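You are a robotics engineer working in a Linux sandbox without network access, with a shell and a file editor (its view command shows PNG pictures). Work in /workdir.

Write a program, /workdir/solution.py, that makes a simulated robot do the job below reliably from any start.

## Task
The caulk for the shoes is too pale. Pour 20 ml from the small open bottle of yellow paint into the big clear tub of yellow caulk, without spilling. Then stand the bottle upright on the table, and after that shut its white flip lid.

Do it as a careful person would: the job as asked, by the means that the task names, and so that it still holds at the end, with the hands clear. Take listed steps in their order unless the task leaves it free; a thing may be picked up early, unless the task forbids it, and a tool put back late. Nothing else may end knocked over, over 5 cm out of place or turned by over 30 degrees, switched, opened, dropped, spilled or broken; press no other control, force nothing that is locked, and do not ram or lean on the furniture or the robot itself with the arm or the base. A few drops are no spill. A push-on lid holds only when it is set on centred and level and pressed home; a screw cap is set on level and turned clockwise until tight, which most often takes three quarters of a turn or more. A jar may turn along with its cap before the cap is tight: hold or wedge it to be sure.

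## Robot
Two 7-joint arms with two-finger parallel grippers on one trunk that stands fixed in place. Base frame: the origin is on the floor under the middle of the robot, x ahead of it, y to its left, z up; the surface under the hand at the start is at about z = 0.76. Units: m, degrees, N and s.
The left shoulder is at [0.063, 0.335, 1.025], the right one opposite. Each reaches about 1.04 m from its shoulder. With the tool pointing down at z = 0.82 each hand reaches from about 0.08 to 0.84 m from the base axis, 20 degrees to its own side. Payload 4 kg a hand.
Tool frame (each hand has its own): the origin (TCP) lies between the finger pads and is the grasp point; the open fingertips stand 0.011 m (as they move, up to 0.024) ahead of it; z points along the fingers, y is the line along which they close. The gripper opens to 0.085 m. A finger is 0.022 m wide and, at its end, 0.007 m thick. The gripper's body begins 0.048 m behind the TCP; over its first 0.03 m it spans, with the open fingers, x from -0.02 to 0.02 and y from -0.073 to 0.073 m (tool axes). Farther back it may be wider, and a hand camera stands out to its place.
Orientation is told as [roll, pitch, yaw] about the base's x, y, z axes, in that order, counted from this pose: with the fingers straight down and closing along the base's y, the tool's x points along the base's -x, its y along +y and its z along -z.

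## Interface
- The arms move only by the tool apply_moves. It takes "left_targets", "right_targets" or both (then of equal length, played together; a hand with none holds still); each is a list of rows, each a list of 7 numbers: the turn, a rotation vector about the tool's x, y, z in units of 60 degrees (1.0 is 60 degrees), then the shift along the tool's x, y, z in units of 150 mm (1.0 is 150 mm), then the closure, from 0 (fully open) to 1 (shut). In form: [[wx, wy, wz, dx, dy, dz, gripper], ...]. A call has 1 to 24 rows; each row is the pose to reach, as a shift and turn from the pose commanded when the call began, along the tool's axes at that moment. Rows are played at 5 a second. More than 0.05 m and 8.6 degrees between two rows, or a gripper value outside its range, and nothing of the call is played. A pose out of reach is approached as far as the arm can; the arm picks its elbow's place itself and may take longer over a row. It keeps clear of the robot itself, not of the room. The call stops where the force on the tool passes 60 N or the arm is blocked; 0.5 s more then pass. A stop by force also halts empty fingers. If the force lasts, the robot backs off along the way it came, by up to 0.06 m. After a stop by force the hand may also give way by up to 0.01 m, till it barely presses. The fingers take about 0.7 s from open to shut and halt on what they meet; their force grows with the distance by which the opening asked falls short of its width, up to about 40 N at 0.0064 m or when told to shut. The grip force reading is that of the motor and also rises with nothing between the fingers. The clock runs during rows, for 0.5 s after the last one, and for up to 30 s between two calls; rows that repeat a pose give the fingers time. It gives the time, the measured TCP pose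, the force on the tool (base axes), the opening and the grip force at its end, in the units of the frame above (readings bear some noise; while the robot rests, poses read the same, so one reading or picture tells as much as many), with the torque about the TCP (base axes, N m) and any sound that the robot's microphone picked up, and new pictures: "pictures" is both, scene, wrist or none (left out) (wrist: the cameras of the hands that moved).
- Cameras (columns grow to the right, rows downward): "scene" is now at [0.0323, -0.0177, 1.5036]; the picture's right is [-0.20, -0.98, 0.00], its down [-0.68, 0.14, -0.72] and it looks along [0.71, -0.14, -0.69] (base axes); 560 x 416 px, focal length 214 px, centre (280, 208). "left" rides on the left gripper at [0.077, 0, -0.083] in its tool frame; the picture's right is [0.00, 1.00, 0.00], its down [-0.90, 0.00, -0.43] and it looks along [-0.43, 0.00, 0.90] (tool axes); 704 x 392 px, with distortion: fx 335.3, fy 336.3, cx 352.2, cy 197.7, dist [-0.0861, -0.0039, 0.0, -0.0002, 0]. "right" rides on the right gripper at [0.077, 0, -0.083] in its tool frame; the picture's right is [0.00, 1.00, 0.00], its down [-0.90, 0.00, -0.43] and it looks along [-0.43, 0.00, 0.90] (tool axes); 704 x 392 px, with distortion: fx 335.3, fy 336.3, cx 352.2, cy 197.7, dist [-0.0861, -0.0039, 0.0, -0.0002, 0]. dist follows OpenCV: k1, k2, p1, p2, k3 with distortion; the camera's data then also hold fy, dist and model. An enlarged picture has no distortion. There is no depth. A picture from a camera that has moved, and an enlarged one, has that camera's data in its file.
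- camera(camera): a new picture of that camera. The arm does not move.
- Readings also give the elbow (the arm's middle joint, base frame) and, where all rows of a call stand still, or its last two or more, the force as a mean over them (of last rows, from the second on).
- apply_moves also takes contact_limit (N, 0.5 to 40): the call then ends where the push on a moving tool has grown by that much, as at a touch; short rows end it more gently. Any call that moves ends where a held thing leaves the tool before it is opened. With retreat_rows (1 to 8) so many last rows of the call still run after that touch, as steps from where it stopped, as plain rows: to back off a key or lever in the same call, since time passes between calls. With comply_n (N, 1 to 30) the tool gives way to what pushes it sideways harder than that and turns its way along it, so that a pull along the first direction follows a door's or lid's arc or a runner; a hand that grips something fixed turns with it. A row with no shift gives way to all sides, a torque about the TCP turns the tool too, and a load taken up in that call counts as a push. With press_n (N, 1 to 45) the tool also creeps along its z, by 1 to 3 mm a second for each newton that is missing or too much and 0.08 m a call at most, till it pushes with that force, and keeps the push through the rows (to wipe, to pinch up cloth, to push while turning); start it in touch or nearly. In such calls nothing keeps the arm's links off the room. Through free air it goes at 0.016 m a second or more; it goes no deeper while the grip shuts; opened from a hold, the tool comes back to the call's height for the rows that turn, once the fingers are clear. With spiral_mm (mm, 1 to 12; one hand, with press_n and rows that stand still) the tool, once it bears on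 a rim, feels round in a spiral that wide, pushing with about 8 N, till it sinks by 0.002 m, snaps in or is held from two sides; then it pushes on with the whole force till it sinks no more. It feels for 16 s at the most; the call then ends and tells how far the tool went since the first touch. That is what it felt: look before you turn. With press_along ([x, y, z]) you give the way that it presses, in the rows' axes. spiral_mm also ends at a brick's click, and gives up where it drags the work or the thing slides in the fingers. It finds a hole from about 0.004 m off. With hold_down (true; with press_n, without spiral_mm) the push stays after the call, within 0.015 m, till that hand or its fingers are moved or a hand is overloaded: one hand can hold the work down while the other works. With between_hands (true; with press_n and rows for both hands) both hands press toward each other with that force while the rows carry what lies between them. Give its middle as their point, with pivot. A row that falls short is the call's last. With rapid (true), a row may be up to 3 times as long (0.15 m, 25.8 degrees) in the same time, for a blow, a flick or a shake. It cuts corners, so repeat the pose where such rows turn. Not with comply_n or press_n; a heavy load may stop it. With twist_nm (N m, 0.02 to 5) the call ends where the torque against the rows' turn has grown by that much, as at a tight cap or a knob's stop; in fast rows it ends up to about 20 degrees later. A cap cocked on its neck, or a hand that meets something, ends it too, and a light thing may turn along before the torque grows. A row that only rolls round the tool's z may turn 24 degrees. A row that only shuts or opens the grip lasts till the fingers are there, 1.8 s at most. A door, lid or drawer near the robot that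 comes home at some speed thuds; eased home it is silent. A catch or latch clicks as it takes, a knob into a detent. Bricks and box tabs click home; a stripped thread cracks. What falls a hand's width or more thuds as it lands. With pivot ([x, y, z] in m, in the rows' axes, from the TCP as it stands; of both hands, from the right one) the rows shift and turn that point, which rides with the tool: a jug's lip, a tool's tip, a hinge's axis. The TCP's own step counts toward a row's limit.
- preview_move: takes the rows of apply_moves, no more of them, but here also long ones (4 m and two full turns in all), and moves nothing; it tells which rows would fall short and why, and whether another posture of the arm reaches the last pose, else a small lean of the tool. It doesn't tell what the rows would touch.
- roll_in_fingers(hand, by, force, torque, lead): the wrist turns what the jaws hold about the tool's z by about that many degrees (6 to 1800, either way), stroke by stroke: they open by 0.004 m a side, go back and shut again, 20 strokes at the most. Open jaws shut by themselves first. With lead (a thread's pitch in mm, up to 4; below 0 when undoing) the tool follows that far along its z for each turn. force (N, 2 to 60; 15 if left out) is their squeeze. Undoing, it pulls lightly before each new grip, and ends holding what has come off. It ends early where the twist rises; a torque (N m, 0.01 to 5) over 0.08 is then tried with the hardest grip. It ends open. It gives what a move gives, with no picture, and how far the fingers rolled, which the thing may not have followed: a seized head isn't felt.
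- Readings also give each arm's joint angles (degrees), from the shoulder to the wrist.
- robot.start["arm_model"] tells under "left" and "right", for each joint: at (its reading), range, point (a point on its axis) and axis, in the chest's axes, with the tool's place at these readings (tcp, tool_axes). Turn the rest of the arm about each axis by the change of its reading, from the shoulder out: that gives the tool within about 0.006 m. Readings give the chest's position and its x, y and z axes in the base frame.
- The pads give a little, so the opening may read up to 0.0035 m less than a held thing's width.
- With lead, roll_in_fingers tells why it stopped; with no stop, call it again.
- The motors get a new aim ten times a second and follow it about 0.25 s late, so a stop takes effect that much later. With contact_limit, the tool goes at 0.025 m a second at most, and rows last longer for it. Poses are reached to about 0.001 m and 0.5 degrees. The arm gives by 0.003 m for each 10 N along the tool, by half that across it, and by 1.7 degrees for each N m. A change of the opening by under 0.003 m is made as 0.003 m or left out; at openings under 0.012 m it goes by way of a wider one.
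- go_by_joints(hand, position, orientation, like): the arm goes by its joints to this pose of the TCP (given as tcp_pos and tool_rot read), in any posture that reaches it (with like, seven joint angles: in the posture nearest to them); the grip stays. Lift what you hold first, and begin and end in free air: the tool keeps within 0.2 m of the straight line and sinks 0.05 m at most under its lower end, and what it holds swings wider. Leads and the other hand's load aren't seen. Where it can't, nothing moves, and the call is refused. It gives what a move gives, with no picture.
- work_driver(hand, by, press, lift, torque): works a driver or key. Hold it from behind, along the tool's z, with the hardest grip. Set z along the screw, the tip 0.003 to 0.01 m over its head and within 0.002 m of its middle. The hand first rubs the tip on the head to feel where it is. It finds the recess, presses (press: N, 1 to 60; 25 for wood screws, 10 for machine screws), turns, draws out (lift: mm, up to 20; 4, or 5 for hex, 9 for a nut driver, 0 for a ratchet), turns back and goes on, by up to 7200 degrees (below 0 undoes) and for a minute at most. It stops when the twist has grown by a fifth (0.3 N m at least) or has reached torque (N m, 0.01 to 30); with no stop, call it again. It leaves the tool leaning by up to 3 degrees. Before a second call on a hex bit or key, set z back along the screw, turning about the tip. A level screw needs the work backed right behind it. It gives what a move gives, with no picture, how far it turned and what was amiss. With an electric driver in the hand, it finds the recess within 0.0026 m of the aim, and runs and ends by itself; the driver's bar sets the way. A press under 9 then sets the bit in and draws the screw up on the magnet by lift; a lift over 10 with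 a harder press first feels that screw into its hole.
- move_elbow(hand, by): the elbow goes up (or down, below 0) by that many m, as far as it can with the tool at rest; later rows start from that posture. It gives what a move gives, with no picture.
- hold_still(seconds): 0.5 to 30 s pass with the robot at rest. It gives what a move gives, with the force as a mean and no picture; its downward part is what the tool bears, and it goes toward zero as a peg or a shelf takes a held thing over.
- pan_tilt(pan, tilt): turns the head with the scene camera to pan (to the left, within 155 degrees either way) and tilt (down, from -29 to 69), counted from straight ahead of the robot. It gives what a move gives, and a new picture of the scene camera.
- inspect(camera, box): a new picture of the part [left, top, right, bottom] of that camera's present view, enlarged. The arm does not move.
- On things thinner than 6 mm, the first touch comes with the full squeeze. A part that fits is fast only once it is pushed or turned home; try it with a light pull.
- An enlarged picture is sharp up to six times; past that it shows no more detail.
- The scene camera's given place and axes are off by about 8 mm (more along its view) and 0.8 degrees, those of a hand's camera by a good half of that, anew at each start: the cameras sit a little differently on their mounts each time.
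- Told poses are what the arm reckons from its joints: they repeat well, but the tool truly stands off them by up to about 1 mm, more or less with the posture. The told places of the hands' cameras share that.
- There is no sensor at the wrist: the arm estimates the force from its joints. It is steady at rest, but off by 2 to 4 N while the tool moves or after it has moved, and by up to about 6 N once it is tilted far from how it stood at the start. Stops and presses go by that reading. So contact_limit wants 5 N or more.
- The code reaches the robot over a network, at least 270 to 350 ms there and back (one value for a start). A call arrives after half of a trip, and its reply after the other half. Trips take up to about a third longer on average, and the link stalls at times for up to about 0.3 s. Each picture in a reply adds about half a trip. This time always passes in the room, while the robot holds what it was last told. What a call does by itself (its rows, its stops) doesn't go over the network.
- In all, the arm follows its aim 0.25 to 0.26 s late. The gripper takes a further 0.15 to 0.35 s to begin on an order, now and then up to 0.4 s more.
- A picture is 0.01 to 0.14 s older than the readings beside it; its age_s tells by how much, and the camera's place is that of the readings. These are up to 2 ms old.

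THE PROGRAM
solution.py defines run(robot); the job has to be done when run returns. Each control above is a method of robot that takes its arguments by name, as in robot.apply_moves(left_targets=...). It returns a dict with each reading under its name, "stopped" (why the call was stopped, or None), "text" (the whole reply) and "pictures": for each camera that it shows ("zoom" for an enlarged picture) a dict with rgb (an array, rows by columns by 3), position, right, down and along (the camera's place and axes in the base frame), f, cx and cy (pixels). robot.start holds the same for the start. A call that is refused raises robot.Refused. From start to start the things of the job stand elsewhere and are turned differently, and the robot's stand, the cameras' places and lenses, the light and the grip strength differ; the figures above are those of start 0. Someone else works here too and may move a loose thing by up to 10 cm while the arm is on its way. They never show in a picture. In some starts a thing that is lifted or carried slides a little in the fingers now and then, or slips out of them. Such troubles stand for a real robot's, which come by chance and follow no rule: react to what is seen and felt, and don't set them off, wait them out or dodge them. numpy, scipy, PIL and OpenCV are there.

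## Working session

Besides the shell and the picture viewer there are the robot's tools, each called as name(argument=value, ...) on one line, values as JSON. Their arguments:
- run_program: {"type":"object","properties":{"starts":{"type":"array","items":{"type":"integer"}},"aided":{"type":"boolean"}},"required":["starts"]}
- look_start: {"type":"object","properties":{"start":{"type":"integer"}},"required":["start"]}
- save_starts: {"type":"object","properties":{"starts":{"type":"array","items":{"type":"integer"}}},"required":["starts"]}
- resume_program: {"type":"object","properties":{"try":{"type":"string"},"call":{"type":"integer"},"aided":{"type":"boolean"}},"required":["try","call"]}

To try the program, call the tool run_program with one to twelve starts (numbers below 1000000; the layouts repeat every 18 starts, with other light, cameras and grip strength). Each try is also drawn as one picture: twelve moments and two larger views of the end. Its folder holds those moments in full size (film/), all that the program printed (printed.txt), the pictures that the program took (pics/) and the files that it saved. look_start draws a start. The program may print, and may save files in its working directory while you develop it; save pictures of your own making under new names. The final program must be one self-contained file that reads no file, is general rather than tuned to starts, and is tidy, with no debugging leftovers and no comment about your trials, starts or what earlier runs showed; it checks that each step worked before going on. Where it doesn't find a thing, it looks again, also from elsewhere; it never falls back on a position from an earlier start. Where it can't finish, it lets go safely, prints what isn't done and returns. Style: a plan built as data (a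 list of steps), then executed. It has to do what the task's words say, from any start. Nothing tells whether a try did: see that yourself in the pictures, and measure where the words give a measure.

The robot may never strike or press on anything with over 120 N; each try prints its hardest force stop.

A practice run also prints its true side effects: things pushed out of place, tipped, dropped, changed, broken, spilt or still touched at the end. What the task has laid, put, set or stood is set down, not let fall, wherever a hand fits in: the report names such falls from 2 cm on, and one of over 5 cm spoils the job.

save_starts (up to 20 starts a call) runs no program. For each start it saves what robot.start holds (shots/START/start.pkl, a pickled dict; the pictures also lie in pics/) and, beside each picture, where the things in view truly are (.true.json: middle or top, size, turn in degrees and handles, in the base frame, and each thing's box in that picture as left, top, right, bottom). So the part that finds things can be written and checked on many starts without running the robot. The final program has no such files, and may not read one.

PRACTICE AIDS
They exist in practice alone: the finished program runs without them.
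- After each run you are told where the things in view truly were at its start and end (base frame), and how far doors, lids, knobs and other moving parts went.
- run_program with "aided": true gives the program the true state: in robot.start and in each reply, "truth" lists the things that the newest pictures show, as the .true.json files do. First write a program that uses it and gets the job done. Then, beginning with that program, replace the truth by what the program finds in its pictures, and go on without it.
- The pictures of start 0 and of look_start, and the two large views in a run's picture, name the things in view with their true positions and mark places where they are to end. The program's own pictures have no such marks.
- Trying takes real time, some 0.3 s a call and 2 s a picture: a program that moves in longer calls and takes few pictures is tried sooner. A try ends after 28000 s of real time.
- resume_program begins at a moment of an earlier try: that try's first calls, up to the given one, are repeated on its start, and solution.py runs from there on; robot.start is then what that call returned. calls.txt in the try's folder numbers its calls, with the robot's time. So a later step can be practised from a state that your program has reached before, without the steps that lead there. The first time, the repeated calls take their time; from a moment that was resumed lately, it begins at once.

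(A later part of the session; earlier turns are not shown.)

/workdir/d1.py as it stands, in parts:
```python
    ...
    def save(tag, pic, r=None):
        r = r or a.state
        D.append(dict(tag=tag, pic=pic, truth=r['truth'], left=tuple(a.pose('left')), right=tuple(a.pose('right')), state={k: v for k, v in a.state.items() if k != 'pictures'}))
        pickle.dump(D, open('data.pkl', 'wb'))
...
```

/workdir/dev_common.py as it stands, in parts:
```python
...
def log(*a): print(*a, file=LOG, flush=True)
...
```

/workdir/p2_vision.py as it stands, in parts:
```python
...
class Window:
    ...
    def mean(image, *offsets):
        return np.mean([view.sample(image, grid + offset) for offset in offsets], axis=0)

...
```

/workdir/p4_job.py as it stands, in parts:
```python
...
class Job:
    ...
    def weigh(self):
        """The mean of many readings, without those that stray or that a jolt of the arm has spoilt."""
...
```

run_program(starts=[37,38,39,40,41,42,43,44,45,46,49,50], aided=true)

```text
start 37: the program ran to its end; ended at 466 s after 293 calls; force stops 0; side effects: spilled 11 ml or g; something was spilt; picture: runs/025_start37/film.png
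truly, at the start (base frame, m): paint bottle middle [0.788, -0.046, 0.811], turned 114.0 degrees; ice cream tub middle [0.461, -0.156, 0.828], turned 22.0 degrees; craft table top [0.76, -0.075, 0.76], turned -90.0 degrees; flip lid middle [0.764, -0.057, 0.872], turned to 128.0 degrees (shut 0.0, open 150.0)
truly, at the end (base frame, m): paint bottle middle [0.527, 0.069, 0.811], turned 102.0 degrees; ice cream tub middle [0.461, -0.156, 0.828], turned 22.0 degrees; craft table top [0.76, -0.075, 0.76], turned -90.0 degrees; flip lid middle [0.527, 0.07, 0.865], turned to -0.0 degrees (shut 0.0, open 150.0); gun trigger middle [0.693, 0.265, 0.779], turned to -0.0 degrees (shut 0.0, open 42.0); caulking gun middle [0.751, 0.235, 0.782], turned -43.0 degrees; release tab middle [0.693, 0.339, 0.789], turned to -0.0 degrees (shut 0.0, open 10.0); plunger rod middle [0.712, 0.323, 0.789], slid to 0.1072 (shut 0.0, open 0.2); half-used caulk cartridge middle [0.834, 0.205, 0.788], turned -44.0 degrees
truly, parts that move: flip lid turns from 0 (shut) to 150 (open) degrees: 128 at the start, -0 to 128.5 on the way, -0 at the end; shoe strap turns from -58 (shut) to 70 (open) degrees: -58 at the start, -58 to -58 on the way, -58 at the end; release tab turns from 0 (shut) to 10 (open) degrees: -0 at the start, -0 to -0 on the way, -0 at the end; plunger rod slides from 0 (shut) to 200 (open) mm: 107.2 at the start, 107.2 to 107.2 on the way, 107.2 at the end; gun trigger turns from 0 (shut) to 42 (open) degrees: -0 at the start, -0 to -0 on the way, -0 at the end
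Poured 11.6 ml by weight; the bottle stands with its lid shut.

start 38: the program ran to its end; ended at 471 s after 293 calls; force stops 0; side effects: spilled 17 ml or g; something was spilt; picture: runs/025_start38/film.png
truly, at the start (base frame, m): paint bottle middle [0.813, -0.089, 0.811], turned 132.0 degrees; ice cream tub middle [0.454, -0.108, 0.828], turned -139.0 degrees; craft table top [0.71, -0.075, 0.76], turned -90.0 degrees; flip lid middle [0.794, -0.107, 0.872], turned to 128.0 degrees (shut 0.0, open 150.0); plastic spatula middle [0.62, -0.283, 0.764], turned 27.0 degrees; shoe strap middle [0.795, -0.246, 0.892], turned to -58.0 degrees (shut -58.0, open 70.0)
truly, at the end (base frame, m): paint bottle middle [0.569, 0.094, 0.811], turned 132.0 degrees; ice cream tub middle [0.454, -0.108, 0.828], turned -139.0 degrees; craft table top [0.71, -0.075, 0.76], turned -90.0 degrees; flip lid middle [0.569, 0.094, 0.865], turned to -0.0 degrees (shut 0.0, open 150.0); gun trigger middle [0.643, 0.265, 0.779], turned to -0.0 degrees (shut 0.0, open 42.0); caulking gun middle [0.701, 0.235, 0.782], turned -43.0 degrees; plunger rod middle [0.662, 0.323, 0.789], slid to 0.1072 (shut 0.0, open 0.2); release tab middle [0.643, 0.339, 0.789], turned to -0.0 degrees (shut 0.0, open 10.0); half-used caulk cartridge middle [0.784, 0.205, 0.788], turned -44.0 degrees; shoe strap middle [0.795, -0.246, 0.892], turned to -58.0 degrees (shut -58.0, open 70.0)
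truly, parts that move: flip lid turns from 0 (shut) to 150 (open) degrees: 128 at the start, -0 to 128.7 on the way, -0 at the end; shoe strap turns from -58 (shut) to 70 (open) degrees: -58 at the start, -58 to -58 on the way, -58 at the end; release tab turns from 0 (shut) to 10 (open) degrees: -0 at the start, -0 to -0 on the way, -0 at the end; plunger rod slides from 0 (shut) to 200 (open) mm: 107.2 at the start, 107.2 to 107.2 on the way, 107.2 at the end; gun trigger turns from 0 (shut) to 42 (open) degrees: -0 at the start, -0 to -0 on the way, -0 at the end; shoe strap turns from -58 (shut) to 70 (open) degrees: -58 at the start, -58 to -58 on the way, -58 at the end; shoe strap turns from -58 (shut) to 70 (open) degrees: -58 at the start, -58 to -58 on the way, -58 at the end
Poured 17.3 ml by weight; the bottle stands with its lid shut.

start 39: the program ran to its end; ended at 540 s after 328 calls; force stops 0; side effects: spilled 21 ml or g; something was spilt; picture: runs/025_start39/film.png
truly, at the start (base frame, m): paint bottle middle [0.744, 0.016, 0.811], turned 69.0 degrees; ice cream tub middle [0.575, -0.001, 0.828], turned 172.0 degrees; craft table top [0.71, -0.025, 0.76], turned -90.0 degrees; flip lid middle [0.72, 0.025, 0.872], turned to 128.0 degrees (shut 0.0, open 150.0)
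truly, at the end (base frame, m): paint bottle middle [0.542, 0.187, 0.811], turned 164.0 degrees; ice cream tub middle [0.575, -0.001, 0.828], turned 172.0 degrees; craft table top [0.71, -0.025, 0.76], turned -90.0 degrees; flip lid middle [0.542, 0.187, 0.865], turned to -0.0 degrees (shut 0.0, open 150.0); gun trigger middle [0.643, 0.315, 0.779], turned to -0.0 degrees (shut 0.0, open 42.0); caulking gun middle [0.701, 0.285, 0.782], turned -43.0 degrees; release tab middle [0.643, 0.389, 0.789], turned to -0.0 degrees (shut 0.0, open 10.0); plunger rod middle [0.662, 0.373, 0.789], slid to 0.1072 (shut 0.0, open 0.2); half-used caulk cartridge middle [0.784, 0.255, 0.788], turned -44.0 degrees
truly, parts that move: flip lid turns from 0 (shut) to 150 (open) degrees: 128 at the start, -0 to 128 on the way, -0 at the end; shoe strap turns from -58 (shut) to 70 (open) degrees: -58 at the start, -58 to -58 on the way, -58 at the end; release tab turns from 0 (shut) to 10 (open) degrees: -0 at the start, -0 to -0 on the way, -0 at the end; plunger rod slides from 0 (shut) to 200 (open) mm: 107.2 at the start, 107.2 to 107.2 on the way, 107.2 at the end; gun trigger turns from 0 (shut) to 42 (open) degrees: -0 at the start, -0 to -0 on the way, -0 at the end
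Could not bring the bottle to a clear spot, its hinge toward the helper yet: the bottle slid in the fingers.
Poured 22.4 ml by weight; the bottle stands with its lid shut.

start 40: the program ran to its end; ended at 653 s after 517 calls; force stops 0; side effects: spilled 23 ml or g; something was spilt; picture: runs/025_start40/film.png
truly, at the start (base frame, m): paint bottle middle [0.761, -0.04, 0.811], turned 155.0 degrees; ice cream tub middle [0.559, -0.031, 0.828], turned -144.0 degrees; craft table top [0.71, -0.025, 0.76], turned -90.0 degrees; flip lid middle [0.75, -0.063, 0.872], turned to 128.0 degrees (shut 0.0, open 150.0)
truly, at the end (base frame, m): paint bottle middle [0.559, 0.151, 0.811], turned 146.0 degrees; ice cream tub middle [0.559, -0.031, 0.828], turned -144.0 degrees; craft table top [0.71, -0.025, 0.76], turned -90.0 degrees; flip lid middle [0.559, 0.151, 0.865], turned to -0.0 degrees (shut 0.0, open 150.0); gun trigger middle [0.643, 0.315, 0.779], turned to -0.0 degrees (shut 0.0, open 42.0); caulking gun middle [0.701, 0.285, 0.782], turned -43.0 degrees; plunger rod middle [0.662, 0.373, 0.789], slid to 0.1072 (shut 0.0, open 0.2); release tab middle [0.643, 0.389, 0.789], turned to -0.0 degrees (shut 0.0, open 10.0); half-used caulk cartridge middle [0.784, 0.255, 0.788], turned -43.0 degrees; shoe strap middle [0.795, -0.196, 0.892], turned to -58.0 degrees (shut -58.0, open 70.0)
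truly, parts that move: flip lid turns from 0 (shut) to 150 (open) degrees: 128 at the start, -0 to 128.7 on the way, -0 at the end; shoe strap turns from -58 (shut) to 70 (open) degrees: -58 at the start, -58 to -58 on the way, -58 at the end; release tab turns from 0 (shut) to 10 (open) degrees: -0 at the start, -0 to -0 on the way, -0 at the end; plunger rod slides from 0 (shut) to 200 (open) mm: 107.2 at the start, 107.2 to 107.2 on the way, 107.2 at the end; gun trigger turns from 0 (shut) to 42 (open) degrees: -0 at the start, -0 to -0 on the way, -0 at the end; shoe strap turns from -58 (shut) to 70 (open) degrees: -58 at the start, -58 to -58 on the way, -58 at the end; shoe strap turns from -58 (shut) to 70 (open) degrees: -58 at the start, -58 to -58 on the way, -58 at the end
Could not bring the bottle to a clear spot, its hinge toward the helper yet: the bottle slid in the fingers.
Poured 26.5 ml by weight; the bottle stands with its lid shut.

start 41: the program ran to its end; ended at 489 s after 332 calls; force stops 0; side effects: spilled 12 ml or g; something was spilt; picture: runs/025_start41/film.png
truly, at the start (base frame, m): paint bottle middle [0.64, 0.039, 0.811], turned 84.0 degrees; ice cream tub middle [0.49, -0.019, 0.828], turned -154.0 degrees; craft table top [0.71, -0.025, 0.76], turned -90.0 degrees; flip lid middle [0.614, 0.042, 0.872], turned to 128.0 degrees (shut 0.0, open 150.0)
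truly, at the end (base frame, m): paint bottle middle [0.515, 0.124, 0.811], turned 88.0 degrees; ice cream tub middle [0.49, -0.019, 0.828], turned -154.0 degrees; craft table top [0.71, -0.025, 0.76], turned -90.0 degrees; flip lid middle [0.516, 0.124, 0.865], turned to -0.0 degrees (shut 0.0, open 150.0); gun trigger middle [0.643, 0.315, 0.779], turned to -0.0 degrees (shut 0.0, open 42.0); caulking gun middle [0.701, 0.285, 0.782], turned -43.0 degrees; plunger rod middle [0.662, 0.373, 0.789], slid to 0.1072 (shut 0.0, open 0.2); half-used caulk cartridge middle [0.784, 0.255, 0.788], turned -44.0 degrees
truly, parts that move: flip lid turns from 0 (shut) to 150 (open) degrees: 128 at the start, -0 to 128.6 on the way, -0 at the end; shoe strap turns from -58 (shut) to 70 (open) degrees: -58 at the start, -58 to -58 on the way, -58 at the end; release tab turns from 0 (shut) to 10 (open) degrees: -0 at the start, -0 to -0 on the way, -0 at the end; plunger rod slides from 0 (shut) to 200 (open) mm: 107.2 at the start, 107.2 to 107.2 on the way, 107.2 at the end; gun trigger turns from 0 (shut) to 42 (open) degrees: -0 at the start, -0 to -0 on the way, -0 at the end
Poured 12.2 ml by weight; the bottle stands with its lid shut.

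start 42: the program ran to its end; ended at 450 s after 279 calls; force stops 0; side effects: spilled 20 ml or g; something was spilt; picture: runs/025_start42/film.png
truly, at the start (base frame, m): paint bottle middle [0.663, 0.087, 0.811], turned 170.0 degrees; ice cream tub middle [0.353, 0.021, 0.828], turned -12.0 degrees; craft table top [0.71, -0.025, 0.76], turned -90.0 degrees; flip lid middle [0.659, 0.061, 0.872], turned to 128.0 degrees (shut 0.0, open 150.0); gun trigger middle [0.643, 0.315, 0.779], turned to -0.0 degrees (shut 0.0, open 42.0)
truly, at the end (base frame, m): paint bottle middle [0.664, 0.069, 0.811], turned 177.0 degrees; ice cream tub middle [0.353, 0.021, 0.828], turned -12.0 degrees; craft table top [0.71, -0.025, 0.76], turned -90.0 degrees; flip lid middle [0.664, 0.07, 0.865], turned to -0.0 degrees (shut 0.0, open 150.0); caulked platform shoe middle [0.791, -0.187, 0.866], turned -66.0 degrees; half-used caulk cartridge middle [0.784, 0.255, 0.788], turned -44.0 degrees; caulking gun middle [0.701, 0.285, 0.782], turned -43.0 degrees; gun trigger middle [0.643, 0.315, 0.779], turned to -0.0 degrees (shut 0.0, open 42.0); plunger rod middle [0.662, 0.373, 0.789], slid to 0.1072 (shut 0.0, open 0.2); release tab middle [0.643, 0.389, 0.789], turned to -0.0 degrees (shut 0.0, open 10.0); plastic spatula middle [0.62, -0.233, 0.764], turned 27.0 degrees; clear square lid middle [0.86, 0.08, 0.763], turned -68.0 degrees; jar cap middle [0.967, -0.002, 0.825], turned -88.0 degrees; plastic spoon middle [0.883, 0.125, 0.766], turned -20.0 degrees; square bead jar middle [0.967, -0.002, 0.794], turned -88.0 degrees
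truly, parts that move: flip lid turns from 0 (shut) to 150 (open) degrees: 128 at the start, -0 to 128.6 on the way, -0 at the end; gun trigger turns from 0 (shut) to 42 (open) degrees: -0 at the start, -0 to -0 on the way, -0 at the end; shoe strap turns from -58 (shut) to 70 (open) degrees: -58 at the start, -58 to -58 on the way, -58 at the end; release tab turns from 0 (shut) to 10 (open) degrees: -0 at the start, -0 to -0 on the way, -0 at the end; plunger rod slides from 0 (shut) to 200 (open) mm: 107.2 at the start, 107.2 to 107.2 on the way, 107.2 at the end
Could not pour 20 ml into the tub yet: the bottle slid in the fingers.
Poured 22.4 ml by weight; the bottle stands with its lid shut.

start 43: the program ran to its end; ended at 534 s after 356 calls; force stops 0; side effects: spilled 23 ml or g; something was spilt; picture: runs/025_start43/film.png
truly, at the start (base frame, m): paint bottle middle [0.54, -0.005, 0.811], turned -177.0 degrees; ice cream tub middle [0.345, 0.027, 0.828], turned -3.0 degrees; craft table top [0.66, -0.075, 0.76], turned -90.0 degrees; flip lid middle [0.542, -0.031, 0.872], turned to 128.0 degrees (shut 0.0, open 150.0)
truly, at the end (base frame, m): paint bottle middle [0.562, 0.106, 0.811], turned 147.0 degrees; ice cream tub middle [0.345, 0.027, 0.828], turned -3.0 degrees; craft table top [0.66, -0.075, 0.76], turned -90.0 degrees; flip lid middle [0.562, 0.106, 0.865], turned to -0.0 degrees (shut 0.0, open 150.0); gun trigger middle [0.593, 0.265, 0.779], turned to -0.0 degrees (shut 0.0, open 42.0); caulking gun middle [0.651, 0.235, 0.782], turned -43.0 degrees; plunger rod middle [0.612, 0.323, 0.789], slid to 0.1072 (shut 0.0, open 0.2); release tab middle [0.593, 0.339, 0.789], turned to -0.0 degrees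 (shut 0.0, open 10.0); half-used caulk cartridge middle [0.734, 0.205, 0.788], turned -44.0 degrees; caulked platform shoe middle [0.741, -0.237, 0.866], turned -66.0 degrees; clear square lid middle [0.81, 0.03, 0.763], turned -68.0 degrees; plastic spatula middle [0.57, -0.283, 0.764], turned 27.0 degrees
truly, parts that move: flip lid turns from 0 (shut) to 150 (open) degrees: 128 at the start, -0 to 128.6 on the way, -0 at the end; shoe strap turns from -58 (shut) to 70 (open) degrees: -58 at the start, -58 to -58 on the way, -58 at the end; release tab turns from 0 (shut) to 10 (open) degrees: -0 at the start, -0 to -0 on the way, -0 at the end; plunger rod slides from 0 (shut) to 200 (open) mm: 107.2 at the start, 107.2 to 107.2 on the way, 107.2 at the end; gun trigger turns from 0 (shut) to 42 (open) degrees: -0 at the start, -0 to -0 on the way, -0 at the end
Poured 25.1 ml by weight; the bottle stands with its lid shut.

start 44: the program ran to its end; ended at 601 s after 361 calls; force stops 0; side effects: spilled 26 ml or g; something was spilt; picture: runs/025_start44/film.png
truly, at the start (base frame, m): paint bottle middle [0.729, -0.025, 0.811], turned -125.0 degrees; ice cream tub middle [0.56, -0.055, 0.828], turned 104.0 degrees; craft table top [0.71, -0.025, 0.76], turned -90.0 degrees; flip lid middle [0.75, -0.04, 0.872], turned to 128.0 degrees (shut 0.0, open 150.0); plastic spatula middle [0.62, -0.233, 0.764], turned 27.0 degrees; gun trigger middle [0.643, 0.315, 0.779], turned to -0.0 degrees (shut 0.0, open 42.0); caulking gun middle [0.701, 0.285, 0.782], turned -43.0 degrees; shoe strap middle [0.795, -0.196, 0.892], turned to -58.0 degrees (shut -58.0, open 70.0); release tab middle [0.643, 0.389, 0.789], turned to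 -0.0 degrees (shut 0.0, open 10.0); plunger rod middle [0.662, 0.373, 0.789], slid to 0.1072 (shut 0.0, open 0.2)
truly, at the end (base frame, m): paint bottle middle [0.643, 0.127, 0.811], turned 178.0 degrees; ice cream tub middle [0.56, -0.055, 0.828], turned 104.0 degrees; craft table top [0.71, -0.025, 0.76], turned -90.0 degrees; flip lid middle [0.643, 0.128, 0.865], turned to -0.0 degrees (shut 0.0, open 150.0); gun trigger middle [0.643, 0.315, 0.779], turned to -0.0 degrees (shut 0.0, open 42.0); caulking gun middle [0.701, 0.285, 0.782], turned -43.0 degrees; half-used caulk cartridge middle [0.784, 0.255, 0.788], turned -44.0 degrees; plunger rod middle [0.662, 0.373, 0.789], slid to 0.1072 (shut 0.0, open 0.2); release tab middle [0.643, 0.389, 0.789], turned to -0.0 degrees (shut 0.0, open 10.0); caulked platform shoe middle [0.791, -0.187, 0.866], turned -66.0 degrees; clear square lid middle [0.86, 0.08, 0.763], turned -68.0 degrees; plastic spoon middle [0.883, 0.125, 0.766], turned -20.0 degrees; jar cap middle [0.967, -0.002, 0.825], turned -88.0 degrees; plastic spatula middle [0.62, -0.233, 0.764], turned 27.0 degrees; square bead jar middle [0.967, -0.002, 0.794], turned -88.0 degrees
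truly, parts that move: flip lid turns from 0 (shut) to 150 (open) degrees: 128 at the start, -0 to 128.6 on the way, -0 at the end; gun trigger turns from 0 (shut) to 42 (open) degrees: -0 at the start, -0 to -0 on the way, -0 at the end; shoe strap turns from -58 (shut) to 70 (open) degrees: -58 at the start, -58 to -58 on the way, -58 at the end; release tab turns from 0 (shut) to 10 (open) degrees: -0 at the start, -0 to -0 on the way, -0 at the end; plunger rod slides from 0 (shut) to 200 (open) mm: 107.2 at the start, 107.2 to 107.2 on the way, 107.2 at the end
Poured 26.9 ml by weight; the bottle stands with its lid shut.

start 45: the program ran to its end; ended at 485 s after 288 calls; force stops 0; side effects: spilled 29 ml or g; something was spilt; picture: runs/025_start45/film.png
truly, at the start (base frame, m): paint bottle middle [0.627, -0.084, 0.811], turned -6.0 degrees; ice cream tub middle [0.361, -0.121, 0.828], turned 126.0 degrees; craft table top [0.71, -0.125, 0.76], turned -90.0 degrees; flip lid middle [0.63, -0.058, 0.872], turned to 128.0 degrees (shut 0.0, open 150.0)
truly, at the end (base frame, m): paint bottle middle [0.551, 0.094, 0.811], turned 178.0 degrees; ice cream tub middle [0.361, -0.121, 0.828], turned 126.0 degrees; craft table top [0.71, -0.125, 0.76], turned -90.0 degrees; flip lid middle [0.551, 0.094, 0.865], turned to -0.0 degrees (shut 0.0, open 150.0); gun trigger middle [0.643, 0.215, 0.779], turned to -0.0 degrees (shut 0.0, open 42.0); caulking gun middle [0.701, 0.185, 0.782], turned -43.0 degrees; release tab middle [0.643, 0.289, 0.789], turned to -0.0 degrees (shut 0.0, open 10.0); plunger rod middle [0.662, 0.273, 0.789], slid to 0.1072 (shut 0.0, open 0.2); half-used caulk cartridge middle [0.784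, 0.155, 0.788], turned -44.0 degrees; clear square lid middle [0.86, -0.02, 0.763], turned -68.0 degrees
truly, parts that move: flip lid turns from 0 (shut) to 150 (open) degrees: 128 at the start, -0 to 128.5 on the way, -0 at the end; shoe strap turns from -58 (shut) to 70 (open) degrees: -58 at the start, -58 to -58 on the way, -58 at the end; release tab turns from 0 (shut) to 10 (open) degrees: -0 at the start, -0 to -0 on the way, -0 at the end; plunger rod slides from 0 (shut) to 200 (open) mm: 107.2 at the start, 107.2 to 107.2 on the way, 107.2 at the end; gun trigger turns from 0 (shut) to 42 (open) degrees: -0 at the start, -0 to -0 on the way, -0 at the end
Poured 32.1 ml by weight; the bottle stands with its lid shut.

start 46: the program ran to its end; ended at 429 s after 254 calls; force stops 0; side effects: spilled 27 ml or g; something was spilt; picture: runs/025_start46/film.png
truly, at the start (base frame, m): paint bottle middle [0.767, -0.042, 0.811], turned 55.0 degrees; ice cream tub middle [0.322, -0.081, 0.828], turned 46.0 degrees; craft table top [0.66, -0.025, 0.76], turned -90.0 degrees; flip lid middle [0.746, -0.027, 0.872], turned to 128.0 degrees (shut 0.0, open 150.0); gun trigger middle [0.593, 0.315, 0.779], turned to -0.0 degrees (shut 0.0, open 42.0); caulking gun middle [0.651, 0.285, 0.782], turned -43.0 degrees; plunger rod middle [0.612, 0.373, 0.789], slid to 0.1072 (shut 0.0, open 0.2); release tab middle [0.593, 0.389, 0.789], turned to -0.0 degrees (shut 0.0, open 10.0); half-used caulk cartridge middle [0.734, 0.255, 0.788], turned -44.0 degrees
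truly, at the end (base frame, m): paint bottle middle [0.547, 0.09, 0.811], turned 132.0 degrees; ice cream tub middle [0.322, -0.081, 0.828], turned 46.0 degrees; craft table top [0.66, -0.025, 0.76], turned -90.0 degrees; flip lid middle [0.548, 0.091, 0.865], turned to -0.0 degrees (shut 0.0, open 150.0); gun trigger middle [0.593, 0.315, 0.779], turned to -0.0 degrees (shut 0.0, open 42.0); caulking gun middle [0.651, 0.285, 0.782], turned -43.0 degrees; half-used caulk cartridge middle [0.734, 0.255, 0.788], turned -44.0 degrees; plunger rod middle [0.612, 0.373, 0.789], slid to 0.1072 (shut 0.0, open 0.2); release tab middle [0.593, 0.389, 0.789], turned to -0.0 degrees (shut 0.0, open 10.0); shoe strap middle [0.745, -0.196, 0.892], turned to -58.0 degrees (shut -58.0, open 70.0); plastic spatula middle [0.57, -0.233, 0.764], turned 27.0 degrees; caulked platform shoe middle [0.741, -0.187, 0.866], turned -66.0 degrees; clear square lid middle [0.81, 0.08, 0.763], turned -68.0 degrees; plastic spoon middle [0.833, 0.125, 0.766], turned -20.0 degrees
truly, parts that move: flip lid turns from 0 (shut) to 150 (open) degrees: 128 at the start, -0 to 128.4 on the way, -0 at the end; gun trigger turns from 0 (shut) to 42 (open) degrees: -0 at the start, -0 to -0 on the way, -0 at the end; plunger rod slides from 0 (shut) to 200 (open) mm: 107.2 at the start, 107.2 to 107.2 on the way, 107.2 at the end; release tab turns from 0 (shut) to 10 (open) degrees: -0 at the start, -0 to -0 on the way, -0 at the end; shoe strap turns from -58 (shut) to 70 (open) degrees: -58 at the start, -58 to -58 on the way, -58 at the end; shoe strap turns from -58 (shut) to 70 (open) degrees: -58 at the start, -58 to -58 on the way, -58 at the end; shoe strap turns from -58 (shut) to 70 (open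) degrees: -58 at the start, -58 to -58 on the way, -58 at the end
Poured 29.5 ml by weight; the bottle stands with its lid shut.

start 49: the program ran to its end; ended at 599 s after 411 calls; force stops 0; side effects: something was spilt; picture: runs/025_start49/film.png
truly, at the start (base frame, m): paint bottle middle [0.8, -0.006, 0.811], turned 101.0 degrees; ice cream tub middle [0.474, 0.075, 0.828], turned -75.0 degrees; craft table top [0.76, -0.025, 0.76], turned -90.0 degrees; flip lid middle [0.775, -0.011, 0.872], turned to 128.0 degrees (shut 0.0, open 150.0)
truly, at the end (base frame, m): paint bottle middle [0.657, 0.039, 0.811], turned 131.0 degrees; ice cream tub middle [0.474, 0.075, 0.828], turned -75.0 degrees; craft table top [0.76, -0.025, 0.76], turned -90.0 degrees; flip lid middle [0.657, 0.039, 0.865], turned to -0.0 degrees (shut 0.0, open 150.0); shoe strap middle [0.845, -0.196, 0.892], turned to -58.0 degrees (shut -58.0, open 70.0); gun trigger middle [0.693, 0.315, 0.779], turned to -0.0 degrees (shut 0.0, open 42.0); caulking gun middle [0.751, 0.285, 0.782], turned -43.0 degrees; half-used caulk cartridge middle [0.834, 0.255, 0.788], turned -44.0 degrees; plastic spatula middle [0.67, -0.233, 0.764], turned 27.0 degrees; plunger rod middle [0.712, 0.373, 0.789], slid to 0.1072 (shut 0.0, open 0.2); caulked platform shoe middle [0.841, -0.187, 0.866], turned -66.0 degrees; release tab middle [0.693, 0.389, 0.789], turned to -0.0 degrees (shut 0.0, open 10.0); clear square lid middle [0.91, 0.08, 0.763], turned -68.0 degrees; plastic spoon middle [0.933, 0.125, 0.766], turned -20.0 degrees
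truly, parts that move: flip lid turns from 0 (shut) to 150 (open) degrees: 128 at the start, -0 to 128.6 on the way, -0 at the end; shoe strap turns from -58 (shut) to 70 (open) degrees: -58 at the start, -58 to -58 on the way, -58 at the end; release tab turns from 0 (shut) to 10 (open) degrees: -0 at the start, -0 to -0 on the way, -0 at the end; plunger rod slides from 0 (shut) to 200 (open) mm: 107.2 at the start, 107.2 to 107.2 on the way, 107.2 at the end; gun trigger turns from 0 (shut) to 42 (open) degrees: -0 at the start, -0 to -0 on the way, -0 at the end
Poured 2.4 ml by weight; the bottle stands with its lid shut.

start 50: the program ran to its end; ended at 485 s after 285 calls; force stops 0; side effects: spilled 7 ml or g; something was spilt; picture: runs/025_start50/film.png
truly, at the start (base frame, m): paint bottle middle [0.514, 0.009, 0.811], turned 0.0 degrees; ice cream tub middle [0.328, -0.094, 0.828], turned -43.0 degrees; craft table top [0.66, -0.075, 0.76], turned -90.0 degrees; flip lid middle [0.514, 0.035, 0.872], turned to 128.0 degrees (shut 0.0, open 150.0); plastic spatula middle [0.57, -0.283, 0.764], turned 27.0 degrees; shoe strap middle [0.745, -0.246, 0.892], turned to -58.0 degrees (shut -58.0, open 70.0)
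truly, at the end (base frame, m): paint bottle middle [0.565, 0.09, 0.811], turned 147.0 degrees; ice cream tub middle [0.328, -0.094, 0.828], turned -43.0 degrees; craft table top [0.66, -0.075, 0.76], turned -90.0 degrees; flip lid middle [0.565, 0.09, 0.865], turned to -0.0 degrees (shut 0.0, open 150.0); gun trigger middle [0.593, 0.265, 0.779], turned to -0.0 degrees (shut 0.0, open 42.0); caulking gun middle [0.651, 0.235, 0.782], turned -43.0 degrees; plunger rod middle [0.612, 0.323, 0.789], slid to 0.1072 (shut 0.0, open 0.2); release tab middle [0.593, 0.339, 0.789], turned to -0.0 degrees (shut 0.0, open 10.0); half-used caulk cartridge middle [0.734, 0.205, 0.788], turned -44.0 degrees; caulked platform shoe middle [0.741, -0.237, 0.866], turned -66.0 degrees; clear square lid middle [0.81, 0.03, 0.763], turned -68.0 degrees; plastic spatula middle [0.57, -0.283, 0.764], turned 27.0 degrees
truly, parts that move: flip lid turns from 0 (shut) to 150 (open) degrees: 128 at the start, -0 to 128.5 on the way, -0 at the end; shoe strap turns from -58 (shut) to 70 (open) degrees: -58 at the start, -58 to -58 on the way, -58 at the end; release tab turns from 0 (shut) to 10 (open) degrees: -0 at the start, -0 to -0 on the way, -0 at the end; plunger rod slides from 0 (shut) to 200 (open) mm: 107.2 at the start, 107.2 to 107.2 on the way, 107.2 at the end; gun trigger turns from 0 (shut) to 42 (open) degrees: -0 at the start, -0 to -0 on the way, -0 at the end
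Poured 8.4 ml by weight; the bottle stands with its lid shut.
```

```bash
cd /workdir
cat > c1.py <<'E'
import json,numpy as np,re,sys,glob
def weights(d):
    W=np.loadtxt(d+'/weigh.txt',usecols=(1,2,3,4)); out=[]
    for k in (W[:,0]==0,W[:,0]>0):
        r=W[k,1:]; g=(np.hypot(r[:,0],r[:,1])<0.15)&(abs(r[:,2]-np.median(r[:,2]))<0.08); out.append((r[g,2].mean(),r[g,2].std(ddof=1),g.sum(),len(g)))
    return out
SP={'025':{37:11,38:17,39:21,40:23,41:12,42:20,43:23,44:26,45:29,46:27,49:2,50:7}}
def rows():
    for run,sp in SP.items():
        for s,v in sp.items():
            d=f'/workdir/runs/{run}_start{s}'; L=open(d+'/log.txt').read(); m=re.search(r'DIP \[([\d.]+), (\d+)\] took ([\d.]+)',L)
            a,b=weights(d); yield s,float(m[1]),int(m[2]),float(m[3]),a,b,v
if __name__=='__main__':
    for s,t,h,took,a,b,v in rows(): print(s,t,h,took,'w1 %.3f sd %.3f %d/%d'%a,'w2 %.3f sd %.3f %d/%d'%b,'dW %.3f'%(a[0]-b[0]),v,'N/ml %.4f'%((a[0]-b[0])/v))
    X=np.array([(a[0]-b[0],v) for s,t,h,took,a,b,v in rows()]); k=X[:,0]@X[:,1]/(X[:,1]@X[:,1]); print(k,(X[:,0]/k-X[:,1]).round(1))
E
python3 c1.py; for s in 39 40 42 49; do echo "== $s"; cut -c1-200 runs/025_start$s/log.txt | sed 's/array//g'; done
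```

```text
37 96.0 5 5.0 w1 0.536 sd 0.033 14/16 w2 0.411 sd 0.021 17/24 dW 0.125 11 N/ml 0.0114
38 99.0 5 5.0 w1 0.569 sd 0.035 16/24 w2 0.382 sd 0.027 14/16 dW 0.187 17 N/ml 0.0110
39 102.0 5 5.1 w1 0.567 sd 0.021 13/16 w2 0.325 sd 0.016 13/16 dW 0.242 21 N/ml 0.0115
40 105.0 5 5.0 w1 0.552 sd 0.027 13/16 w2 0.266 sd 0.023 16/16 dW 0.286 23 N/ml 0.0124
41 102.0 1 4.2 w1 0.536 sd 0.038 17/24 w2 0.404 sd 0.026 15/16 dW 0.132 12 N/ml 0.0110
42 106.0 1 4.2 w1 0.588 sd 0.016 18/24 w2 0.346 sd 0.012 13/16 dW 0.242 20 N/ml 0.0121
43 110.0 1 4.3 w1 0.572 sd 0.024 14/16 w2 0.301 sd 0.029 19/24 dW 0.271 23 N/ml 0.0118
44 114.0 1 4.3 w1 0.553 sd 0.027 15/24 w2 0.262 sd 0.021 18/24 dW 0.291 26 N/ml 0.0112
45 118.0 1 4.2 w1 0.571 sd 0.023 15/16 w2 0.225 sd 0.027 13/16 dW 0.347 29 N/ml 0.0120
46 122.0 1 4.3 w1 0.567 sd 0.019 15/16 w2 0.248 sd 0.019 16/16 dW 0.319 27 N/ml 0.0118
49 92.0 1 4.2 w1 0.547 sd 0.031 16/24 w2 0.521 sd 0.021 18/24 dW 0.026 2 N/ml 0.0132
50 97.0 1 4.2 w1 0.547 sd 0.032 18/24 w2 0.456 sd 0.030 14/16 dW 0.091 7 N/ml 0.0130
0.011738870101577576 [-0.3 -1.1 -0.4  1.4 -0.8  0.6  0.1 -1.2  0.5  0.1  0.2  0.7]
== 39
survey t 0-32 wall 48 cpu 0.6 bottle [0.748 0.02 ] 0 None true ([0.744, 0.016, 0.811], 159.0, 0) around None w None
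   pick see the lid -70 ease 0.65 of 1
see_lid t 32-44 wall 30 cpu 1.3 bottle [0.749 0.013] 159 128 true ([0.744, 0.016, 0.811], 159.0, 0) around None w None
   pick work on the bottle (([0.54, 0.14, 0.76]), -155) ease 0.31 of 7
   pick carry the bottle to a clear spot (-70, 5) ease 0.33 of 2
   grip t 80.8 z 0.8268 (([0.699, 0.142, 0.8  ]), 4) ([0.694, 0.14, 0.811], 0) 0.0319
bring t 44-81 wall 76 cpu 8.8 bottle [0.749 0.011] 159 128 true ([0.694, 0.14, 0.811], -120.0, 0) around -70 w None
   recovered t 97.0 ([0.691, 0.136, 0.811], 0)
survey t 97-117 wall 24 cpu 0.5 bottle [0.696 0.136] 0 None true ([0.691, 0.136, 0.811], -109.0, 0) around None w None
   pick see the lid -55 ease 0.81 of 2
see_lid t 117-126 wall 12 cpu 1.1 bottle [0.697 0.134] -108 128 true ([0.691, 0.136, 0.811], -109.0, 0) around None w None
   pick pour -70 ease 0.32 of 4
weigh t 126-252 wall 173 cpu 1.9 bottle [0.704 0.128] -90 116 true ([0.699, 0.133, 0.811], -92.0, 0) around -70 w 0.566923076923077
   pick fake [0.42 0.1  0.76] ease 0.76 of 11
   pick watch the tub 70 ease 1.00 of 1
   pick pour -90 ease 0.71 of 1
   DIP [102, 5] took 5.10 None [-46.7, 77.4, -83.7, 106.4, 3.0, 55.1, 32.0] lean 0.8
pour t 252-320 wall 327 cpu 8.1 bottle [0.706 0.128] -90 116 true ([0.701, 0.133, 0.811], -92.0, 0) around -70 w None
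weigh t 320-423 wall 270 cpu 0.8 bottle [0.711 0.124] -90 116 true ([0.707, 0.129, 0.811], -92.0, 0) around -70 w 0.32538461538461527
   pick work on the bottle (([0.54, 0.18, 0.76]), -110) ease 0.32 of 17
   pick carry the bottle to a clear spot (-70, -85) ease 0.46 of 1
bring t 423-479 wall 161 cpu 6.4 bottle [0.543 0.181] -108 116 true ([0.539, 0.186, 0.811], -107.0, 0) around None w 0.32538461538461527
stand t 479-483 wall 7 cpu 0.2 bottle [0.543 0.181] -108 116 true ([0.539, 0.186, 0.811], -107.0, 0) around None w 0.32538461538461527
shut_lid t 483-532 wall 130 cpu 1.8 bottle [0.544 0.18 ] -105 0 true ([0.542, 0.187, 0.811], -106.0, 0) around -70 w 0.32538461538461527
clear_hands t 532-540 wall 16 cpu 0.1 bottle [0.547 0.184] -105 0 true ([0.542, 0.187, 0.811], -106.0, 0) around None w 0.32538461538461527
== 40
survey t 0-33 wall 53 cpu 0.7 bottle [ 0.764 -0.044] 0 None true ([0.761, -0.04, 0.811], -115.0, 0) around None w None
   pick see the lid -70 ease 0.63 of 1
see_lid t 33-45 wall 29 cpu 1.4 bottle [ 0.764 -0.039] -111 128 true ([0.761, -0.04, 0.811], -115.0, 0) around None w None
   pick work on the bottle (([0.54, 0.14, 0.76]), -110) ease 0.32 of 3
   pick carry the bottle to a clear spot (-70, 5) ease 0.32 of 9
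   grip t 79.9 z 0.8272 (([0.763, 0.022, 0.814]), 4) ([0.766, 0.021, 0.812], 2) 0.0323
bring t 45-114 wall 164 cpu 8.7 bottle [0.538 0.144] -30 128 true ([0.538, 0.14, 0.811], -32.0, 0) around None w None
   pick work on the bottle (([0.54, 0.14, 0.76]), -110) ease 0.32 of 1
   pick carry the bottle to a clear spot (5, -100) ease 0.31 of 4
bring t 114-144 wall 81 cpu 4.7 bottle [0.538 0.144] -30 128 true ([0.537, 0.143, 0.812], -14.0, 1) around 5 w None
   recovered t 163.2 ([0.534, 0.142, 0.811], 0)
survey t 163-186 wall 40 cpu 0.7 bottle [0.536 0.136] 0 None true ([0.534, 0.142, 0.811], -13.0, 0) around None w None
   pick see the lid -85 ease 1.00 of 1
see_lid t 186-196 wall 27 cpu 1.2 bottle [0.538 0.141] -12 128 true ([0.534, 0.142, 0.811], -13.0, 0) around None w None
   pick work on the bottle (([0.54, 0.14, 0.76]), -110) ease 0.32 of 1
   pick carry the bottle to a clear spot (-55, -100) ease 0.84 of 5
bring t 196-242 wall 123 cpu 5.3 bottle [0.544 0.137] -57 128 true ([0.541, 0.14, 0.811], -58.0, 0) around None w None
   pick work on the bottle (([0.54, 0.14, 0.76]), -110) ease 0.32 of 1
   pick carry the bottle to a clear spot (-55, -100) ease 0.84 of 2
bring t 242-291 wall 125 cpu 5.1 bottle [0.544 0.137] -102 128 true ([0.54, 0.139, 0.811], -103.0, 0) around None w None
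   pick pour -55 ease 0.32 of 4
weigh t 291-411 wall 168 cpu 2.2 bottle [0.547 0.146] -114 150 true ([0.545, 0.144, 0.811], -116.0, 0) around -55 w 0.5523076923076922
   pick fake [ 0.42 -0.14  0.76] ease 0.49 of 1
   pick watch the tub 70 ease 1.00 of 1
   pick pour -75 ease 0.40 of 5
   DIP [105, 5] took 5.00 None [3.1, 44.9, -35.8, 110.4, 95.1, -44.6, -90.7] lean 1.1
   grip t 463.0 z 0.9896 (([ 0.412, -0.142,  0.986]), 4) ([0.412, -0.14, 0.986], 0) 0.0299
   grip t 471.3 z 0.8648 (([0.548, 0.146, 0.861]), 4) ([0.547, 0.147, 0.861], 1) 0.0299
pour t 411-483 wall 196 cpu 7.6 bottle [0.547 0.153] -120 150 true ([0.545, 0.15, 0.811], -121.0, 0) around -55 w None
weigh t 483-583 wall 153 cpu 0.8 bottle [0.557 0.152] -120 150 true ([0.555, 0.15, 0.811], -123.0, 0) around -55 w 0.26625
stand t 583-591 wall 15 cpu 0.3 bottle [0.558 0.151] -126 128 true ([0.555, 0.15, 0.811], -123.0, 0) around None w 0.26625
shut_lid t 591-641 wall 104 cpu 1.9 bottle [0.558 0.151] -123 0 true ([0.559, 0.151, 0.811], -124.0, 0) around -70 w 0.26625
clear_hands t 641-652 wall 15 cpu 0.2 bottle [0.562 0.152] -123 0 true ([0.559, 0.151, 0.811], -124.0, 0) around None w 0.26625
== 42
survey t 0-33 wall 48 cpu 0.6 bottle [0.668 0.08 ] 0 None true ([0.663, 0.087, 0.811], -100.0, 0) around None w None
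   pick see the lid -70 ease 1.00 of 1
see_lid t 33-43 wall 18 cpu 1.1 bottle [0.665 0.081] -99 128 true ([0.663, 0.087, 0.811], -100.0, 0) around None w None
   pick pour -70 ease 0.33 of 4
weigh t 43-203 wall 239 cpu 3.0 bottle [0.666 0.072] -93 116 true ([0.666, 0.074, 0.811], -93.0, 0) around -70 w 0.5883333333333334
   pick fake [ 0.5  -0.1   0.76] ease 0.61 of 1
   pick watch the tub 70 ease 1.00 of 1
   pick pour -90 ease 0.79 of 1
   grip t 223.4 z 0.9153 (([0.666, 0.071, 0.908]), 5) ([0.664, 0.075, 0.908], 2) 0.0299
   grip t 230.4 z 0.99 (([ 0.492, -0.098,  0.981]), 2) ([0.492, -0.096, 0.982], 2) 0.0299
   DIP [106, 1] took 4.20 None [6.3, 53.9, -23.4, 76.8, 126.7, -75.1, -117.0] lean 5.4
   grip t 240.9 z 0.9896 (([ 0.492, -0.089,  0.982]), 1) ([0.493, -0.092, 0.98], 5) 0.0299
   grip t 246.9 z 0.8644 (([0.657, 0.094, 0.854]), 0) ([0.661, 0.085, 0.852], 10) 0.0295
pour t 203-247 wall 179 cpu 6.9 bottle [0.665 0.072] -93 116 true ([0.661, 0.085, 0.852], -92.0, 10) around -70 w None
   recovered t 264.1 ([0.664, 0.076, 0.811], 0)
survey t 264-276 wall 37 cpu 0.5 bottle [0.668 0.068] 0 None true ([0.664, 0.076, 0.811], -92.0, 0) around None w None
   pick see the lid -85 ease 1.00 of 1
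see_lid t 276-286 wall 18 cpu 1.1 bottle [0.664 0.069] -90 128 true ([0.664, 0.076, 0.811], -92.0, 0) around None w None
   pick pour -70 ease 0.58 of 1
weigh t 286-393 wall 296 cpu 1.3 bottle [0.665 0.067] -93 116 true ([0.665, 0.07, 0.811], -92.0, 0) around -70 w 0.3461538461538461
stand t 393-399 wall 15 cpu 0.2 bottle [0.667 0.061] -93 116 true ([0.665, 0.07, 0.811], -92.0, 0) around None w 0.3461538461538461
shut_lid t 399-442 wall 125 cpu 1.9 bottle [0.665 0.068] -93 0 true ([0.664, 0.07, 0.811], -93.0, 0) around -70 w 0.3461538461538461
clear_hands t 442-450 wall 22 cpu 0.1 bottle [0.666 0.062] -93 0 true ([0.664, 0.069, 0.811], -93.0, 0) around None w 0.3461538461538461
== 49
survey t 0-40 wall 59 cpu 0.8 bottle [ 0.804 -0.004] 0 None true ([0.8, -0.006, 0.811], -169.0, 0) around None w None
   pick see the lid -70 ease 1.00 of 1
see_lid t 40-53 wall 26 cpu 2.0 bottle [ 0.799 -0.004] -168 128 true ([0.8, -0.006, 0.811], -169.0, 0) around None w None
   pick work on the bottle (([0.66, 0.06, 0.76]), -125) ease 0.34 of 111
   pick carry the bottle to a clear spot (-70, -55) ease 0.35 of 1
   grip t 100.0 z 0.8277 (([0.753, 0.015, 0.826]), 5) ([0.754, 0.013, 0.823], 0) 0.0324
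bring t 53-118 wall 152 cpu 25.6 bottle [0.66  0.059] -156 128 true ([0.661, 0.058, 0.811], -155.0, 0) around None w None
   pick pour -70 ease 0.35 of 4
weigh t 118-297 wall 277 cpu 3.3 bottle [0.658 0.053] -135 150 true ([0.661, 0.049, 0.811], -137.0, 0) around -70 w 0.5475
   pick fake [ 0.5  -0.1   0.76] ease 0.36 of 1
   pick watch the tub 70 ease 1.00 of 1
   pick pour -105 ease 0.43 of 5
   DIP [92, 1] took 4.20 None [-5.4, 79.9, -79.4, 60.1, 4.3, 79.6, 30.9] lean 3.7
   grip t 350.1 z 0.99 (([ 0.493, -0.098,  0.987]), 0) ([0.492, -0.1, 0.986], 4) 0.0304
pour t 297-368 wall 301 cpu 7.9 bottle [0.656 0.054] -135 150 true ([0.659, 0.05, 0.811], -138.0, 0) around -70 w None
weigh t 368-522 wall 225 cpu 1.3 bottle [0.655 0.042] -135 150 true ([0.658, 0.039, 0.811], -138.0, 0) around -70 w 0.5211111111111112
stand t 522-529 wall 14 cpu 0.3 bottle [0.657 0.04 ] -138 128 true ([0.658, 0.039, 0.811], -138.0, 0) around None w 0.5211111111111112
shut_lid t 529-587 wall 119 cpu 1.9 bottle [0.657 0.043] -135 0 true ([0.657, 0.039, 0.811], -139.0, 0) around -85 w 0.5211111111111112
clear_hands t 587-598 wall 17 cpu 0.2 bottle [0.656 0.041] -135 0 true ([0.657, 0.039, 0.811], -139.0, 0) around None w 0.5211111111111112
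```

```bash
cd /workdir && cat > f2.py <<'E'
import numpy as np,math
from scipy.optimize import least_squares
from c1 import rows
K=0.01177
D=[(s,t,h,a[0],0.8*v+0.2*(a[0]-b[0])/K) for s,t,h,took,a,b,v in rows()]
R=0.0148
g=np.linspace(-1,1,21); x,y,z=np.meshgrid(g,g,(np.arange(40)+.5)/40); m=x*x+y*y<1; X,Z=x[m]*R,z[m]
def sim(V,ts,tilts,H,Hn,rim,k,n,qmax):
    tot=math.pi*R*R*H*1e6; V0=V
    T=np.arange(0,ts[-1],0.04); cache={}
    for t in np.interp(T,ts,tilts):
        if t<75: continue
        a=math.radians(t)
        if t not in cache: cache[t]=np.sort(Z*H*math.cos(a)+X*math.sin(a))[::40]
        h=cache[t]; lev=np.interp(V/tot,np.linspace(0,1,len(h)),h)
        head=lev-(Hn*math.cos(a)-rim*math.sin(a)); q=k*(max(head,0)*100)**n
        V=max(0,V-0.04*q/(1+(q/qmax)**4)**0.25)
    return V0-V
def dipv(V,t,h,p): return sim(V,[0,1.6,1.6+.2*h,3.2+.2*h],[55,t,t,55],*p)
def prof(t,hold): r=(t-78)/10; return [0,r,r+hold,r+hold+(t-70)/35],[78,t,t,70]
OLD=[(92,1.0,9),(92,7,17),(92,39.5,24),(86,23,10),(100,23.5,33)]
def res(p): return [dipv((w-p[0])/K,t,h,p[1:])-v for s,t,h,w,v in D]+[0.3*(sim(38.3,*prof(t,h),*p[1:])-v) for t,h,v in OLD]+[(p[0]-.134)*50,(p[1]-.09)*30,(p[2]-.1)*30]
if __name__=='__main__':
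    r=least_squares(res,[.134,0.09,0.1,0.004,8,2,20],diff_step=0.02,x_scale=[.01,.01,.01,.001,1,.3,3]); print(r.x.round(4),np.round(r.fun,1)); p=r.x
    np.save('fit.npy',p)
    for h in(1,5):
        print('hold',h)
        for w in(.30,.35,.40,.50,.53,.56,.59,.62):
            print(w,[float(round(dipv((w-p[0])/K,t,h,p[1:]),1)) for t in(94,97,100,103,106,109,112,115,118)])
E
python3 f2.py; paste runs/025_start38/weigh.txt runs/025_start42/weigh.txt runs/025_start44/weigh.txt runs/025_start49/weigh.txt | head -26
```

```text
[1.41500e-01 9.52000e-02 9.15000e-02 7.10000e-03 8.54470e+00 3.06930e+00
 4.50944e+01] [-0.7  0.3  0.4  0.2  0.3  0.3  0.1 -1.3 -1.3  1.6  0.5 -0.3 -0.2  0.1
 -0.1 -0.1  0.1  0.4  0.2 -0.3]
hold 1
0.3 [0.1, 0.4, 1.0, 1.9, 3.0, 4.1, 5.0, 5.9, 6.6]
0.35 [0.3, 0.9, 2.1, 3.7, 5.4, 6.9, 8.3, 9.4, 10.3]
0.4 [0.7, 1.8, 3.6, 5.9, 8.1, 10.1, 11.8, 13.1, 14.1]
0.5 [2.5, 4.8, 7.9, 11.2, 14.4, 17.1, 19.2, 20.8, 22.1]
0.53 [3.4, 6.1, 9.4, 13.0, 16.4, 19.2, 21.4, 23.1, 24.5]
0.56 [4.5, 7.5, 11.1, 14.9, 18.5, 21.4, 23.7, 25.5, 26.9]
0.59 [5.7, 9.0, 12.8, 16.8, 20.5, 23.6, 26.0, 27.8, 29.2]
0.62 [7.0, 10.6, 14.6, 18.8, 22.6, 25.8, 28.3, 30.2, 31.6]
hold 5
0.3 [0.2, 1.1, 2.5, 4.0, 5.4, 6.5, 7.3, 8.0, 8.6]
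0.35 [0.8, 2.4, 4.7, 7.0, 8.8, 10.2, 11.2, 12.0, 12.6]
0.4 [1.9, 4.4, 7.4, 10.3, 12.4, 14.0, 15.2, 16.1, 16.7]
0.5 [5.7, 9.5, 13.7, 17.5, 20.2, 22.0, 23.4, 24.3, 25.1]
0.53 [7.2, 11.4, 15.8, 19.7, 22.5, 24.5, 25.8, 26.8, 27.6]
0.56 [8.9, 13.3, 17.9, 22.0, 24.9, 26.9, 28.3, 29.3, 30.1]
0.59 [10.6, 15.3, 20.1, 24.3, 27.3, 29.4, 30.8, 31.8, 32.6]
0.62 [12.5, 17.4, 22.4, 26.7, 29.8, 31.8, 33.3, 34.3, 35.1]
W 0 0.02 -0.02 0.51	W 0 0.01 0.02 0.58	W 0 0.03 -0.02 0.55	W 0 0.01 -0.02 0.53
W 0 0.03 -0.01 0.6	W 0 -0.01 0.02 0.61	W 0 -0.01 0.02 0.54	W 0 0.03 0.01 0.57
W 0 -0.01 -0.02 0.53	W 0 0.0 0.0 0.58	W 0 -0.03 -0.01 0.53	W 0 0.08 -0.14 0.29
W 0 0.07 0.65 0.43	W 0 0.0 0.02 0.58	W 0 0.01 0.02 0.97	W 0 -0.02 0.04 0.57
W 0 0.02 0.0 0.58	W 0 0.02 0.47 0.67	W 0 -0.01 0.01 0.58	W 0 -0.02 -0.02 0.58
W 0 0.45 0.37 0.57	W 0 0.0 -0.02 0.58	W 0 0.5 -0.49 0.57	W 0 0.0 -0.05 0.46
W 0 0.0 -0.04 0.56	W 0 -0.03 0.03 0.6	W 0 -0.42 0.67 0.15	W 0 0.26 -1.48 1.31
W 0 -0.04 -0.01 0.64	W 0 0.04 0.0 0.59	W 0 0.0 0.02 0.55	W 0 0.01 -0.02 0.58
W 0 -0.02 0.06 0.58	W 0 -1.1 0.81 1.34	W 0 0.0 0.0 0.58	W 0 0.05 -0.44 0.01
W 0 -0.1 -0.01 0.67	W 0 -0.01 0.01 0.6	W 0 0.04 -0.12 1.04	W 0 0.01 -0.01 0.51
W 0 -0.02 0.07 0.6	W 0 -0.01 0.0 0.61	W 0 -0.05 -0.01 0.53	W 0 0.58 0.48 -0.95
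W 0 0.24 -0.4 0.07	W 0 0.12 -0.19 0.88	W 0 0.0 0.01 0.56	W 0 0.0 -0.01 0.56
W 0 0.0 -0.03 0.55	W 0 0.25 0.71 2.56	W 0 0.6 -0.38 1.02	W 0 -0.53 -0.65 -0.09
W 0 0.03 0.07 0.52	W 0 0.03 0.0 0.58	W 0 0.0 0.0 0.51	W 0 0.01 0.01 0.54
W 0 -0.12 0.24 0.44	W 0 0.01 0.03 0.59	W 0 -0.02 0.02 0.54	W 0 0.9 -1.27 0.3
W 0 -0.01 -0.04 0.56	W 0 0.0 -0.01 0.55	W 0 -0.57 0.24 -0.2	W 0 0.0 -0.05 0.53
W 0 0.0 -0.02 0.57	W 0 -0.01 0.01 0.57	W 0 -0.19 -0.86 0.95	W 0 0.0 -0.02 0.55
W 0 -0.01 -0.03 0.57	W 0 0.02 0.02 0.59	W 0 -0.01 -0.02 0.55	W 0 0.11 0.76 -0.27
W 0 -0.03 0.04 0.61	W 0 -0.02 0.48 0.85	W 0 -0.02 -0.02 0.54	W 0 -0.03 0.01 0.55
W 0 -1.52 0.06 0.79	W 0 -0.26 0.82 0.11	W 0 0.0 0.01 0.62	W 0 0.93 -0.31 -0.32
W 0 0.91 -0.06 0.25	W 0 0.0 0.01 0.61	W 0 -0.01 0.02 0.57	W 0 -0.01 0.01 0.57
W 0 -0.03 0.0 0.59	W 0 0.04 -0.02 0.61	W 0 -0.61 -0.98 0.68	W 0 -0.01 0.03 0.56
W 0 0.13 0.48 0.66	W 0 0.01 0.02 0.58	W 0 0.11 -0.08 1.0	W 0 0.0 0.01 0.53
W 0 0.0 0.0 0.54	W 0 0.01 -0.01 0.58	W 0 -0.03 0.02 0.54	W 0 0.02 0.04 0.57
W 3 -0.01 0.02 0.36	W 3 -0.43 -0.85 1.23	W 3 0.02 0.04 0.29	W 3 0.04 0.01 0.56
W 3 0.01 -0.01 0.4	W 3 -0.01 -0.01 0.35	W 3 -0.65 0.03 0.16	W 3 0.47 -0.34 0.64
```

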